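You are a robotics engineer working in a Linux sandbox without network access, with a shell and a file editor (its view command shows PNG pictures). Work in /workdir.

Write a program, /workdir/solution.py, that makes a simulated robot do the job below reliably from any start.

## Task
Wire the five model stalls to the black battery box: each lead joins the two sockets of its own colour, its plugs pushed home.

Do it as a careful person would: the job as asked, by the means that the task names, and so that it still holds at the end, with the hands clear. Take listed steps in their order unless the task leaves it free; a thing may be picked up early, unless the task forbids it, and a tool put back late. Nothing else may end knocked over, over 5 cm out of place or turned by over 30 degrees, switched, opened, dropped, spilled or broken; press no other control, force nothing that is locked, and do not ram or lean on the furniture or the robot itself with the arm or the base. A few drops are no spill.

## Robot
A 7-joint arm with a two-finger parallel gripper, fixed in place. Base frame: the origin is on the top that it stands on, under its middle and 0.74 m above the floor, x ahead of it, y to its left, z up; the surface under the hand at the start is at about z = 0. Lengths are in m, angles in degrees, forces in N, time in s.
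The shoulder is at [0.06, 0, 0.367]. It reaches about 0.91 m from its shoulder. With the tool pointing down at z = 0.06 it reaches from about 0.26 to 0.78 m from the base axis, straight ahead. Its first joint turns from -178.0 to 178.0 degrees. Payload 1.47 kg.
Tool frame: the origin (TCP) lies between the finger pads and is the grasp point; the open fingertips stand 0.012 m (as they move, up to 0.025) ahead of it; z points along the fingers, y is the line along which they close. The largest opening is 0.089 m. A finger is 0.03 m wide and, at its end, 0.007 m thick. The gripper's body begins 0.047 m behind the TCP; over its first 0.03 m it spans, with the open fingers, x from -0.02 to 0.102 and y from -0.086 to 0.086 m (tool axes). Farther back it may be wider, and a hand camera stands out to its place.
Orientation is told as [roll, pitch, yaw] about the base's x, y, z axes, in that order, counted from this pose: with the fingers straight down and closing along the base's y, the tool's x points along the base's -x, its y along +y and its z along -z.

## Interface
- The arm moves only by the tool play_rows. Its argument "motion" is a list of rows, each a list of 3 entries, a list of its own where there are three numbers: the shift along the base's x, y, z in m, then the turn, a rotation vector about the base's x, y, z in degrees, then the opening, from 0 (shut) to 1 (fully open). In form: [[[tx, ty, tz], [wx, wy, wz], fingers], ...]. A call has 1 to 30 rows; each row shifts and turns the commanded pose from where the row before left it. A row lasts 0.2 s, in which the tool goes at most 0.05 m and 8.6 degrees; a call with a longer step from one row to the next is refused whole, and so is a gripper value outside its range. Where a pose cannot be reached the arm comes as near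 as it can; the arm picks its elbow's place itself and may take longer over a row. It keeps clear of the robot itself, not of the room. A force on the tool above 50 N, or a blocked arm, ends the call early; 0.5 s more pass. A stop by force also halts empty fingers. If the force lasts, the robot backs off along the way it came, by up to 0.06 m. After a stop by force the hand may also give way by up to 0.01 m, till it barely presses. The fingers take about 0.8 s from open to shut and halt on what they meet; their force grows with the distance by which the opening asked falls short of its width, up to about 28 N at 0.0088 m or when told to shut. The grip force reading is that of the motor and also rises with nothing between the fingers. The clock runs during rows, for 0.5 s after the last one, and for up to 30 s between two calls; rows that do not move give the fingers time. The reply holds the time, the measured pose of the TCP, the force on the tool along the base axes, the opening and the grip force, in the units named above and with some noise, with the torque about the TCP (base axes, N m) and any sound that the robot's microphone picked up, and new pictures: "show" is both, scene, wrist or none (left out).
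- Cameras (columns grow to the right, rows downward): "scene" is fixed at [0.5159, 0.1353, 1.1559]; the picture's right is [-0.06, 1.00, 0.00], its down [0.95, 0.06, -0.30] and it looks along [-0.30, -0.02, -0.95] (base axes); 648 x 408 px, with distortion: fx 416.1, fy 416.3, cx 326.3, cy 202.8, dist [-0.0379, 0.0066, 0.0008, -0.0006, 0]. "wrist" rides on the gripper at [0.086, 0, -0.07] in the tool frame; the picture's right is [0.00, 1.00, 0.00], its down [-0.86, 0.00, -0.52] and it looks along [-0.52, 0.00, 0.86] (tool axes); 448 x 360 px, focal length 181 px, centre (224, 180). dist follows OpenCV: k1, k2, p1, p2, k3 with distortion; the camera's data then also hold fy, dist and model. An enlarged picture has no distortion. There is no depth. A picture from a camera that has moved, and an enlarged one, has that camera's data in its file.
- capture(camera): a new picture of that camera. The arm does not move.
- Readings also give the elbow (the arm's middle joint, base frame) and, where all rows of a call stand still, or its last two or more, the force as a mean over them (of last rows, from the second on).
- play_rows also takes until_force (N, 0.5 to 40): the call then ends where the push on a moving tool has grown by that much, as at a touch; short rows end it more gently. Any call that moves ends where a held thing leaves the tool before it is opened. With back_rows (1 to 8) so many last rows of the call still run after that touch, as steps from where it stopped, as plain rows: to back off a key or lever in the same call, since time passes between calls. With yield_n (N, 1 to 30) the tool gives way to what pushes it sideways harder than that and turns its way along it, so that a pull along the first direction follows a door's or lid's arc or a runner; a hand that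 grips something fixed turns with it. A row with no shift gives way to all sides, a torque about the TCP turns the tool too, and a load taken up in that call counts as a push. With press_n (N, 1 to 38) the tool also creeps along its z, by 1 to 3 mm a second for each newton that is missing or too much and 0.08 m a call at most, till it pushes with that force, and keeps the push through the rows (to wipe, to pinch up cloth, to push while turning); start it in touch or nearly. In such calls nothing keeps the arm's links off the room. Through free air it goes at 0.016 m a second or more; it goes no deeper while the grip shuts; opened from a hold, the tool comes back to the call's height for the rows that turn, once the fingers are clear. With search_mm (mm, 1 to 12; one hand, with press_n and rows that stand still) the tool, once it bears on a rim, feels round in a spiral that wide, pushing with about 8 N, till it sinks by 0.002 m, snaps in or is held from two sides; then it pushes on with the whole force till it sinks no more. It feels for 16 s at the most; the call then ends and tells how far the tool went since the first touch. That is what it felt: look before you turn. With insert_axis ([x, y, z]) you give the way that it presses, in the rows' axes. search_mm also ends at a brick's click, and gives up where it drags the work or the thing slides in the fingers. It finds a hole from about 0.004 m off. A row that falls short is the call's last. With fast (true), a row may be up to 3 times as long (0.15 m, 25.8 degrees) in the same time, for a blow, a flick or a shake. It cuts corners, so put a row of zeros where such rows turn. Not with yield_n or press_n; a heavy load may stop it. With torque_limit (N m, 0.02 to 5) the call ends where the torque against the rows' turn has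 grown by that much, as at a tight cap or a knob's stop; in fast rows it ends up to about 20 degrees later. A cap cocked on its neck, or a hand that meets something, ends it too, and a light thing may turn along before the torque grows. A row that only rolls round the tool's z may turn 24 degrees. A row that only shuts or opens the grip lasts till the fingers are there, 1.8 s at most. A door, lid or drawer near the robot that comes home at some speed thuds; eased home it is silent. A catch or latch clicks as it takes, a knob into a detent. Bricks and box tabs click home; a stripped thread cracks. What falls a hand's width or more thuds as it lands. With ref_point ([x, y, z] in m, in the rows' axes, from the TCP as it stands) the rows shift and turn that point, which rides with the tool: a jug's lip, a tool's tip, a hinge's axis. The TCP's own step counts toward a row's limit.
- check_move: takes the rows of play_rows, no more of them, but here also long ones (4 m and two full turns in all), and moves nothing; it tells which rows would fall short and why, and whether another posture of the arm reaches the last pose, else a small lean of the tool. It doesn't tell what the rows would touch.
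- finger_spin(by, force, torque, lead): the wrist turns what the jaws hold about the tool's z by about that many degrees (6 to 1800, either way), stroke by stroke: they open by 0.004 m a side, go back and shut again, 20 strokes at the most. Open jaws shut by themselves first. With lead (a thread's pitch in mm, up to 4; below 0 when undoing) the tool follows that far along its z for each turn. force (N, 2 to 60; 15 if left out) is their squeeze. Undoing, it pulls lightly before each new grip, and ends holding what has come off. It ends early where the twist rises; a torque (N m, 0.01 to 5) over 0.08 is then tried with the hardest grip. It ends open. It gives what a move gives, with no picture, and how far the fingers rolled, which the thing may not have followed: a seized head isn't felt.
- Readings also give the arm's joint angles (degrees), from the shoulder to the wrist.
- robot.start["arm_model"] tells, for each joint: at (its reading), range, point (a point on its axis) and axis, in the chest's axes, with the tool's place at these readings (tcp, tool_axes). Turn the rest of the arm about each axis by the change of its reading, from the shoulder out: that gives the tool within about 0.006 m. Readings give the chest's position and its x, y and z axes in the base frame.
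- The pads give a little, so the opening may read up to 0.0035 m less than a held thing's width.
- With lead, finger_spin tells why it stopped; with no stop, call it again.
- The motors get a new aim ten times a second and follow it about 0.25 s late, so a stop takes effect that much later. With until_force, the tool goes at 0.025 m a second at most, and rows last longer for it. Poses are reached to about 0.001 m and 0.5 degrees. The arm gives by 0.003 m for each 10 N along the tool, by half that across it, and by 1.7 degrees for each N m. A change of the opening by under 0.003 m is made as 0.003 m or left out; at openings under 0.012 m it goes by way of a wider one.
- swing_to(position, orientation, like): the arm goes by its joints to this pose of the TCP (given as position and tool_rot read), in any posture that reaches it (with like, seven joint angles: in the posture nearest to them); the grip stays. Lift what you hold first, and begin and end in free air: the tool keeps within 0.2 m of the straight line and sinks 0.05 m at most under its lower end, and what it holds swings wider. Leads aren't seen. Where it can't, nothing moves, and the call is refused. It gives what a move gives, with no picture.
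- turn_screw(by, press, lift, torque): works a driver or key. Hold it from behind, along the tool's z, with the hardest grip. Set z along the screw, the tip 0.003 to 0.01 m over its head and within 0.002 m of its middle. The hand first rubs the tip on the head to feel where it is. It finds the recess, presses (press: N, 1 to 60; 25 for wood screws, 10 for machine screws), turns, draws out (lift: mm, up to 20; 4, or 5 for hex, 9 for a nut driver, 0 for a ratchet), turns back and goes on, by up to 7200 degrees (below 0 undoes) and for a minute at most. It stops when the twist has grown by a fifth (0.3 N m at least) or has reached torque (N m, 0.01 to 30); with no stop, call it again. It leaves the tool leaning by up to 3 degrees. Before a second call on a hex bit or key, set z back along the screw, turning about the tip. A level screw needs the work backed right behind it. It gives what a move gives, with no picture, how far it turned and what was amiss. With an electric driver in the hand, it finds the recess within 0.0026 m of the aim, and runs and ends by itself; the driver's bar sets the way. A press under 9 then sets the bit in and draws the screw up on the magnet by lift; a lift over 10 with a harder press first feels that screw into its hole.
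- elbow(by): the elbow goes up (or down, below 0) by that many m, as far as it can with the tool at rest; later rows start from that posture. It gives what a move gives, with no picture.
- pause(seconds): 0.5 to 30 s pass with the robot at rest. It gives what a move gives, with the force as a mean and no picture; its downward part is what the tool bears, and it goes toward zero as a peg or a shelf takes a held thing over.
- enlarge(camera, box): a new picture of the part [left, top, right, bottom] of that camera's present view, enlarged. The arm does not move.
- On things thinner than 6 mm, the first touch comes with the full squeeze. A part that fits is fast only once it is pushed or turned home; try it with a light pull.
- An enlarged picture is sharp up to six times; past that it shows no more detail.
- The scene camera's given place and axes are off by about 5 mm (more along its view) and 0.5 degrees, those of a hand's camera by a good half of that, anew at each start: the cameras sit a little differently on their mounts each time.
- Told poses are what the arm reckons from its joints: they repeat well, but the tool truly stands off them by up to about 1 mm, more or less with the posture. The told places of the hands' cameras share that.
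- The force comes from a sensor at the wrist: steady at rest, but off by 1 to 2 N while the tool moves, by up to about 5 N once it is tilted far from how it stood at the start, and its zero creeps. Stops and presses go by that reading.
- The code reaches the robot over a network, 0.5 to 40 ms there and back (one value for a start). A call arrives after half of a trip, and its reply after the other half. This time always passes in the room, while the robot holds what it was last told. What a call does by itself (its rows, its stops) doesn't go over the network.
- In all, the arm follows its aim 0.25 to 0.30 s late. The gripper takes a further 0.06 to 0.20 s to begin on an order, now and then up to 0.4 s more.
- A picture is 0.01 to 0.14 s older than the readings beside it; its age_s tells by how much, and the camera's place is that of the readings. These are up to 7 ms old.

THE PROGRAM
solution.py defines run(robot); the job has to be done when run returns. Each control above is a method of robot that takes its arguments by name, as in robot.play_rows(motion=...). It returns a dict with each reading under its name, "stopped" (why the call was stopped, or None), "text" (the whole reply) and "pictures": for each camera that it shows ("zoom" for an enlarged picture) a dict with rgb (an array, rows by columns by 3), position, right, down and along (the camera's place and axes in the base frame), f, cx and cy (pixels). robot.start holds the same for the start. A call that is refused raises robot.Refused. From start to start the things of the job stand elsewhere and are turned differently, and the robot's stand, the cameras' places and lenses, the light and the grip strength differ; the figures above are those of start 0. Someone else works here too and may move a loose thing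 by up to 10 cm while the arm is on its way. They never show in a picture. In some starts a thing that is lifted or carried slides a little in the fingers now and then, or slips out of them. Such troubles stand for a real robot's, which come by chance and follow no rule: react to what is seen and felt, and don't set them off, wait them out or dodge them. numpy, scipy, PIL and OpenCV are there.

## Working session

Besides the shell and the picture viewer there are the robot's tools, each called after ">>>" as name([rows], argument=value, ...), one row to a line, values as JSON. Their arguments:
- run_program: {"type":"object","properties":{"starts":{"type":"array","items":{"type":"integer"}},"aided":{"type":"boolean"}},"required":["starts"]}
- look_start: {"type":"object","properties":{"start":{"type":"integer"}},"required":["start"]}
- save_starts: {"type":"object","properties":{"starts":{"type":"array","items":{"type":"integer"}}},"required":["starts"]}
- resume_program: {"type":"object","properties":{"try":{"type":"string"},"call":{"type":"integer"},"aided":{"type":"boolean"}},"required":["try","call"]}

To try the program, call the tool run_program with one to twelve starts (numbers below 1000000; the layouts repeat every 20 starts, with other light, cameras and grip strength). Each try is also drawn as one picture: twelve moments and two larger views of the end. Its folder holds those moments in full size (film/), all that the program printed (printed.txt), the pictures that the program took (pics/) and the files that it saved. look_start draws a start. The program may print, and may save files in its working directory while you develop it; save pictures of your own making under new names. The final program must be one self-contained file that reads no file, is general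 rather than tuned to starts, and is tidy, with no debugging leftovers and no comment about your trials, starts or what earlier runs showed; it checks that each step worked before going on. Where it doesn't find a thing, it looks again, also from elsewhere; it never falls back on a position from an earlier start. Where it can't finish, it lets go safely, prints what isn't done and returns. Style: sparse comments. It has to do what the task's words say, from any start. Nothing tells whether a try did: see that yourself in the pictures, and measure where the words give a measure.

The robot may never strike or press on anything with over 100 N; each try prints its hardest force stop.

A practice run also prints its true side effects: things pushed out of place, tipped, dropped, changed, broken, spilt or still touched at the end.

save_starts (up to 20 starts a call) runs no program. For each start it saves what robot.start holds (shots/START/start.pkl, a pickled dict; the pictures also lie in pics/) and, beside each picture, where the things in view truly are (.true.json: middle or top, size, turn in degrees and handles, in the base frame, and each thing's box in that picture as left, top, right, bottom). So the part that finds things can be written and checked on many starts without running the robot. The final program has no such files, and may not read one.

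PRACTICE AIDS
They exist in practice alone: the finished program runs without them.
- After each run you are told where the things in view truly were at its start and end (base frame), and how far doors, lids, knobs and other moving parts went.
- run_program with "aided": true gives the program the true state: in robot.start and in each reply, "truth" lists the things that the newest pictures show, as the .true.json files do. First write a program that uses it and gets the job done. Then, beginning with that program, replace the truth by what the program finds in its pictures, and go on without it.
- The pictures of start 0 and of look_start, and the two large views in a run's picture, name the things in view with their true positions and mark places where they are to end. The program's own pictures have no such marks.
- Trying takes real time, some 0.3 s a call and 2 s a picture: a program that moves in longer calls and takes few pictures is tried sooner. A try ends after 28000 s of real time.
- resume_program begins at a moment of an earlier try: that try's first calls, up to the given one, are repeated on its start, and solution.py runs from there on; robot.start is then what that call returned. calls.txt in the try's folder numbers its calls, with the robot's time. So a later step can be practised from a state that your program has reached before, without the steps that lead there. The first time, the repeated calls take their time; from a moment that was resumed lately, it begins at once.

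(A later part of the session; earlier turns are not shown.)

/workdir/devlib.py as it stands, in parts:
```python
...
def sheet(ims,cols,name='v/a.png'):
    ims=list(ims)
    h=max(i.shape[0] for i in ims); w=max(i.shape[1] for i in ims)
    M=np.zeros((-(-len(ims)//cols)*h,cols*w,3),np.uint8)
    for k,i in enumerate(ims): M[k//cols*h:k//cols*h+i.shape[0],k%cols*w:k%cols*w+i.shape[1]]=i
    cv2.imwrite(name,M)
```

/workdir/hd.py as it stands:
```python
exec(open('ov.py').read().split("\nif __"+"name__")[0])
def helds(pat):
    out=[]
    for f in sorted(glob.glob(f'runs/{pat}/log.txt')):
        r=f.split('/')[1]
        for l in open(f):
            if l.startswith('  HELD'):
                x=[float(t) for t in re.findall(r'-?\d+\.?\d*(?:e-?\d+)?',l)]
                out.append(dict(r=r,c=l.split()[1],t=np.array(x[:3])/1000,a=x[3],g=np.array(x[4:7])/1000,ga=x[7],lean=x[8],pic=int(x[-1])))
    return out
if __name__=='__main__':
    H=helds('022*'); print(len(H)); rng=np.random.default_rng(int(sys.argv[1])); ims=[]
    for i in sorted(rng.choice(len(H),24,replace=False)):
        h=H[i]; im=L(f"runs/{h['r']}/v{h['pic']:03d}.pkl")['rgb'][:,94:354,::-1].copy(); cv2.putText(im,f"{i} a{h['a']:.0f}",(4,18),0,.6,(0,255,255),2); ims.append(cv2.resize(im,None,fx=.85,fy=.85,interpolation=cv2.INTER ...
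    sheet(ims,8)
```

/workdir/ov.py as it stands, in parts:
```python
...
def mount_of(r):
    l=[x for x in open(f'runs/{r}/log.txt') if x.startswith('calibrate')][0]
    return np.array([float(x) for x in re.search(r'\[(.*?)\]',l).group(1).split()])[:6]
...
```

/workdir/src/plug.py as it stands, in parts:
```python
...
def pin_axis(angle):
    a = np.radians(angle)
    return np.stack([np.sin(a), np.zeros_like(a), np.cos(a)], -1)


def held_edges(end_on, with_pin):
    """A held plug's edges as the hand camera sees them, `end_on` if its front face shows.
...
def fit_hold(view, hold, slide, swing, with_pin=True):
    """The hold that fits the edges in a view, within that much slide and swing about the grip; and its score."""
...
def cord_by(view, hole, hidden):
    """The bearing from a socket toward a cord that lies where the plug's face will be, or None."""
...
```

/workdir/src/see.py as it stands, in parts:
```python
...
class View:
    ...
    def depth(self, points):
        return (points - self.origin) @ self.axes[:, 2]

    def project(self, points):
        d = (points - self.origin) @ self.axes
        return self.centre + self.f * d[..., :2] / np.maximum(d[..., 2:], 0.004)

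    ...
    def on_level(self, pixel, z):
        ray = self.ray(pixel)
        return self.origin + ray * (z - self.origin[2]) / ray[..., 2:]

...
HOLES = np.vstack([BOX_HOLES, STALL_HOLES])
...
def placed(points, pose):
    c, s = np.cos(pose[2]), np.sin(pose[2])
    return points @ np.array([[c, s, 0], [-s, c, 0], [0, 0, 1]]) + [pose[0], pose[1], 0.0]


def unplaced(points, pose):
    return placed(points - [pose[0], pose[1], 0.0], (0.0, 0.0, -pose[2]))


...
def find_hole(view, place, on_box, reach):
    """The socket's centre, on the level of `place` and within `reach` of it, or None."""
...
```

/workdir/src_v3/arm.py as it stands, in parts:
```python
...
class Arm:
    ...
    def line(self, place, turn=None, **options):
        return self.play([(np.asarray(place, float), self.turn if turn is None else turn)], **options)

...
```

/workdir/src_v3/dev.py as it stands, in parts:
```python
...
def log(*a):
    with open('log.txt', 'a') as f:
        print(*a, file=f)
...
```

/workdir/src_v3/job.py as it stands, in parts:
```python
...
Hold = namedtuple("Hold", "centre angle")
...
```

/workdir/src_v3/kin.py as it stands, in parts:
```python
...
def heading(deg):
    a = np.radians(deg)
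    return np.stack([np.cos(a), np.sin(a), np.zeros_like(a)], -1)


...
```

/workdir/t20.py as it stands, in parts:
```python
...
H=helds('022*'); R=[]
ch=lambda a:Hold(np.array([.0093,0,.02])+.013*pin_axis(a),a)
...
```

```bash
cd /workdir && cat >> t20.py <<'E'
print([(r[0],round(H[r[0]]['lean']),round(r[3]),round(float(r[7]),1)) for r in R if r[1]=='F' and abs(r[7])>1.6])
for sel,name in ((lambda h:h['lean']>0,'ground'),(lambda h:h['lean']<0,'over')):
    A=np.array([r[2:8] for r in R if r[1]=='F' and sel(H[r[0]])]); print(name); print(np.percentile(A,[10,50,90],axis=0).round(2))
ims=[]
for i in map(int,sys.argv[1:]):
    h=H[i]; v=V(f"runs/{h['r']}/v{h['pic']:03d}.pkl",mount_of(h['r'])); p,sw=(Hold(np.array([-.0083,0,.0268]),30.),10) if h['t'][0]<0 else (ch(30.),40)
    hd,sc=fit_hold(v,p,.004,sw); K=3; im=cv2.resize(v.rgb[50:330,180:268,::-1],None,fx=K,fy=K,interpolation=cv2.INTER_CUBIC); E=held_edges(hd.angle>54,True)
    P=hd.centre+E[:,:1]*pin_axis(hd.angle)+E[:,1:2]*pin_axis(hd.angle+90)+E[:,2:3]*[0,1,0]; W=v.tcp+P@v.tool.T
    px=v.project(W)+v.f*E[:,3:4]*heading(E[:,4]-90)[:,:2]/v.depth(W)[:,None]
    for q in px: cv2.circle(im,tuple(np.int32(((q-[180,50]+.5)*K-.5)*4).tolist()),7,(255,0,255),-1,cv2.LINE_AA,2)
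    cv2.putText(im,f"{i} {hd.angle:.0f}/{h['a']:.0f} {sc:.2f}",(2,16),0,.6,(0,255,255),2); ims.append(im)
if ims: sheet(ims,7)
E
python3 t20.py 75 98 144 145 66 84 11 | tail -9
```

```text
[(13, 60, -2, -1.6), (64, 60, -2, -1.6), (66, -27, 5, 2.2), (75, 60, -4, -2.4), (89, -30, 0, -1.9), (90, -28, 6, 1.7), (98, 60, -5, -3.2), (144, 61, -4, -2.5), (145, -29, 8, 3.1), (155, 60, -4, -2.5), (157, -30, -3, -2.0), (175, 60, -5, -2.5), (193, -28, -1, -1.7), (194, -28, -2, -2.0), (214, 60, -5, -2.7), (216, -31, -2, -1.8)]
ground
[[ 0.44 -4.9  -0.57 -0.75 -1.01 -2.56]
 [ 0.48 -1.75  0.2  -0.43 -0.76 -1.37]
 [ 0.5  -0.49  0.88  0.51  0.17 -0.56]]
over
[[ 0.38 -2.16 -0.55 -0.51 -1.08 -1.67]
 [ 0.44 -0.61  0.42  0.43 -0.5  -0.72]
 [ 0.48  1.19  0.95  1.24  0.42  0.55]]
```

View /workdir/v/a.png

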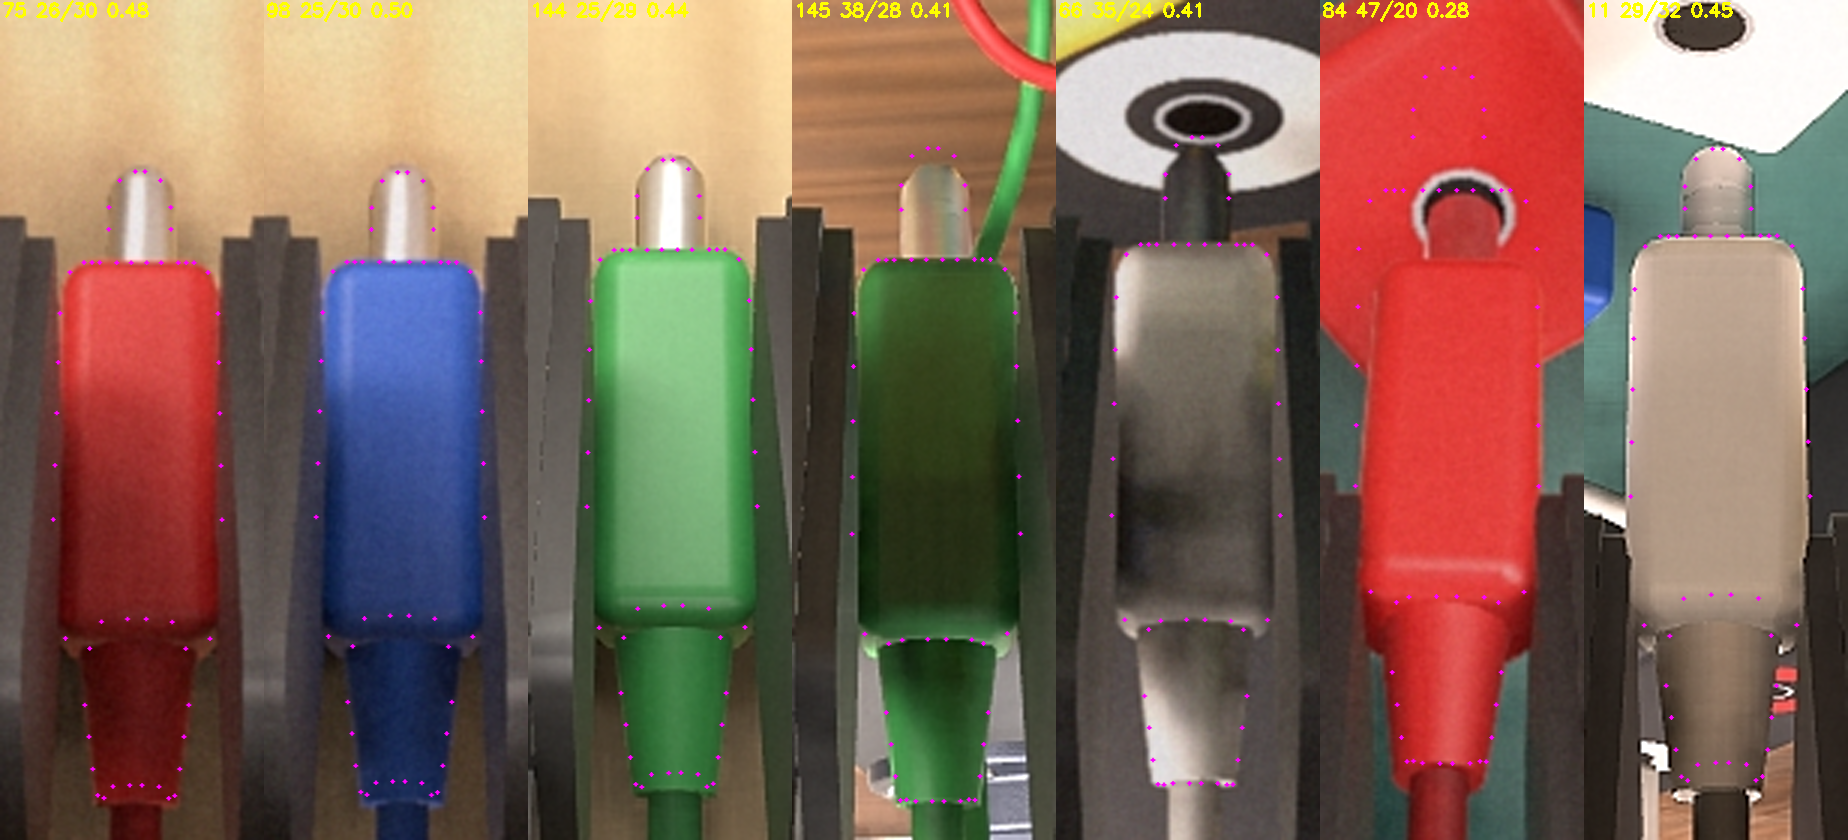

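```bash
cd /workdir && cat > t21.py <<'E'
exec(open('hd.py').read().split("\nif __"+"name__")[0])
S={'white': (3, 5), 'red': (2, 9), 'yellow': (1, 8), 'green': (4, 7), 'blue': (0, 6)}
H=helds('022*'); out=[]; log=lambda *a:out.append(a); ims=[]
for i,h in enumerate(H):
    Ls=open(f"runs/{h['r']}/log.txt").read().splitlines(); k=Ls.index(f"  # pic {h['pic']}")
    if not any(l.startswith('contact') for l in Ls[k:k+5]): continue
    v=V(f"runs/{h['r']}/v{h['pic']:03d}.pkl",mount_of(h['r']))
    for n in range(h['pic'],0,-1):
        m=[t for t in L(f"runs/{h['r']}/v{n:03d}.pkl")['truth'] if t['name'].startswith('model')]
        if m: break
    pose=np.array([*m[0]['centre'][:2],np.radians(m[0]['yaw']+90)]); w=v.tcp+v.tool@h['t']
    s=min(S[h['c']],key=lambda s:np.linalg.norm(placed(HOLES[s],pose)-w)); hole=placed(HOLES[s],pose)
    f=find_hole(v,hole,s<5,.004); hole=hole if f is None else f
    hid=lambda P:unplaced(v.on_level(v.project(P),.07),pose)[:,0]>.04 if s>4 else np.zeros(len(P),bool)
    out.clear(); b=cord_by(v,hole,hid); c=np.int32(v.project(hole)); im=cv2.copyMakeBorder(v.rgb[...,::-1],80,80,80,80,0)
    for q in v.project(hole+.009*heading(np.arange(0,360,15.))): cv2.circle(im,tuple(np.int32(q+80).tolist()),1,(255,0,255),-1)
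    if b is not None: cv2.line(im,tuple((c+80).tolist()),tuple(np.int32(v.project(hole+.015*heading(b))+80).tolist()),(255,255,0),2)
    im=im[c[1]+20:c[1]+160,c[0]:c[0]+160].copy(); cv2.putText(im,f"{i} {out[-1][1] if out else -1:.2f}{'*' if f is None else ''}",(2,14),0,.5,(0,255,255),2); ims.append(im)
sheet(ims,11)
E
python3 t21.py
```

```text
(no output)
```

View /workdir/v/a.png

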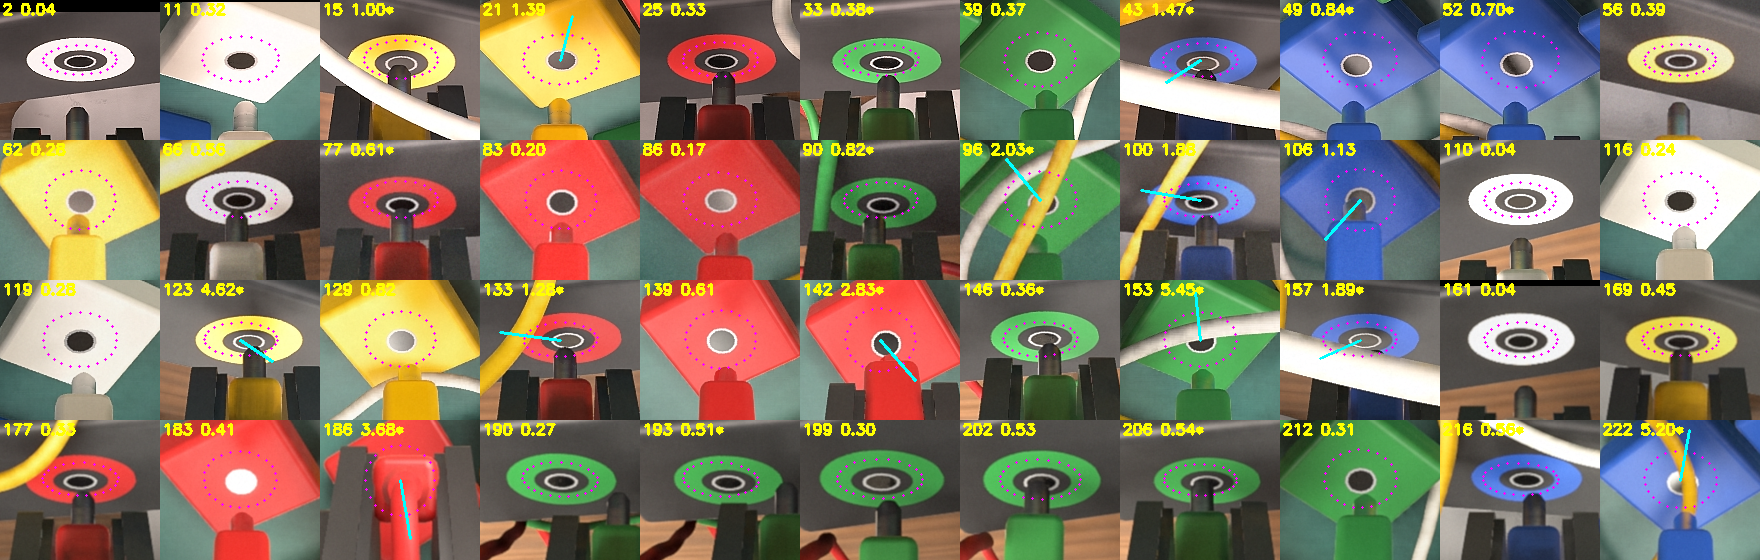

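```bash
cd /workdir && wc -l src/*.py && cat build.py
```

```text
   89 src/arm.py
   66 src/dev.py
  638 src/job.py
  116 src/kin.py
  193 src/plug.py
  206 src/see.py
  126 src/world.py
 1434 total
import sys
final='final' in sys.argv
names=open('order.txt').read().split()
s=''.join(open(f'src/{n}.py').read() for n in names)
if final: s=''.join(l for l in s.splitlines(True) if '# DEV' not in l)
else: s+=open('src/dev.py').read()
for a in sys.argv[1:]:
    if a.endswith('.py'): s+=open(a).read()
open('solution.py','w').write(s); compile(s,'solution.py','exec'); print(len(s.splitlines()),'lines')
import symtable,builtins
top=symtable.symtable(s,'s','exec'); known={x.get_name() for x in top.get_symbols() if x.is_assigned() or x.is_imported() or x.is_namespace()}|set(dir(builtins))
def walk(t):
    for x in t.get_symbols():
        if x.is_referenced() and x.is_global() and x.get_name() not in known: print('UNDEFINED',x.get_name(),'in',t.get_name())
    for c in t.get_children(): walk(c)
walk(top)
```

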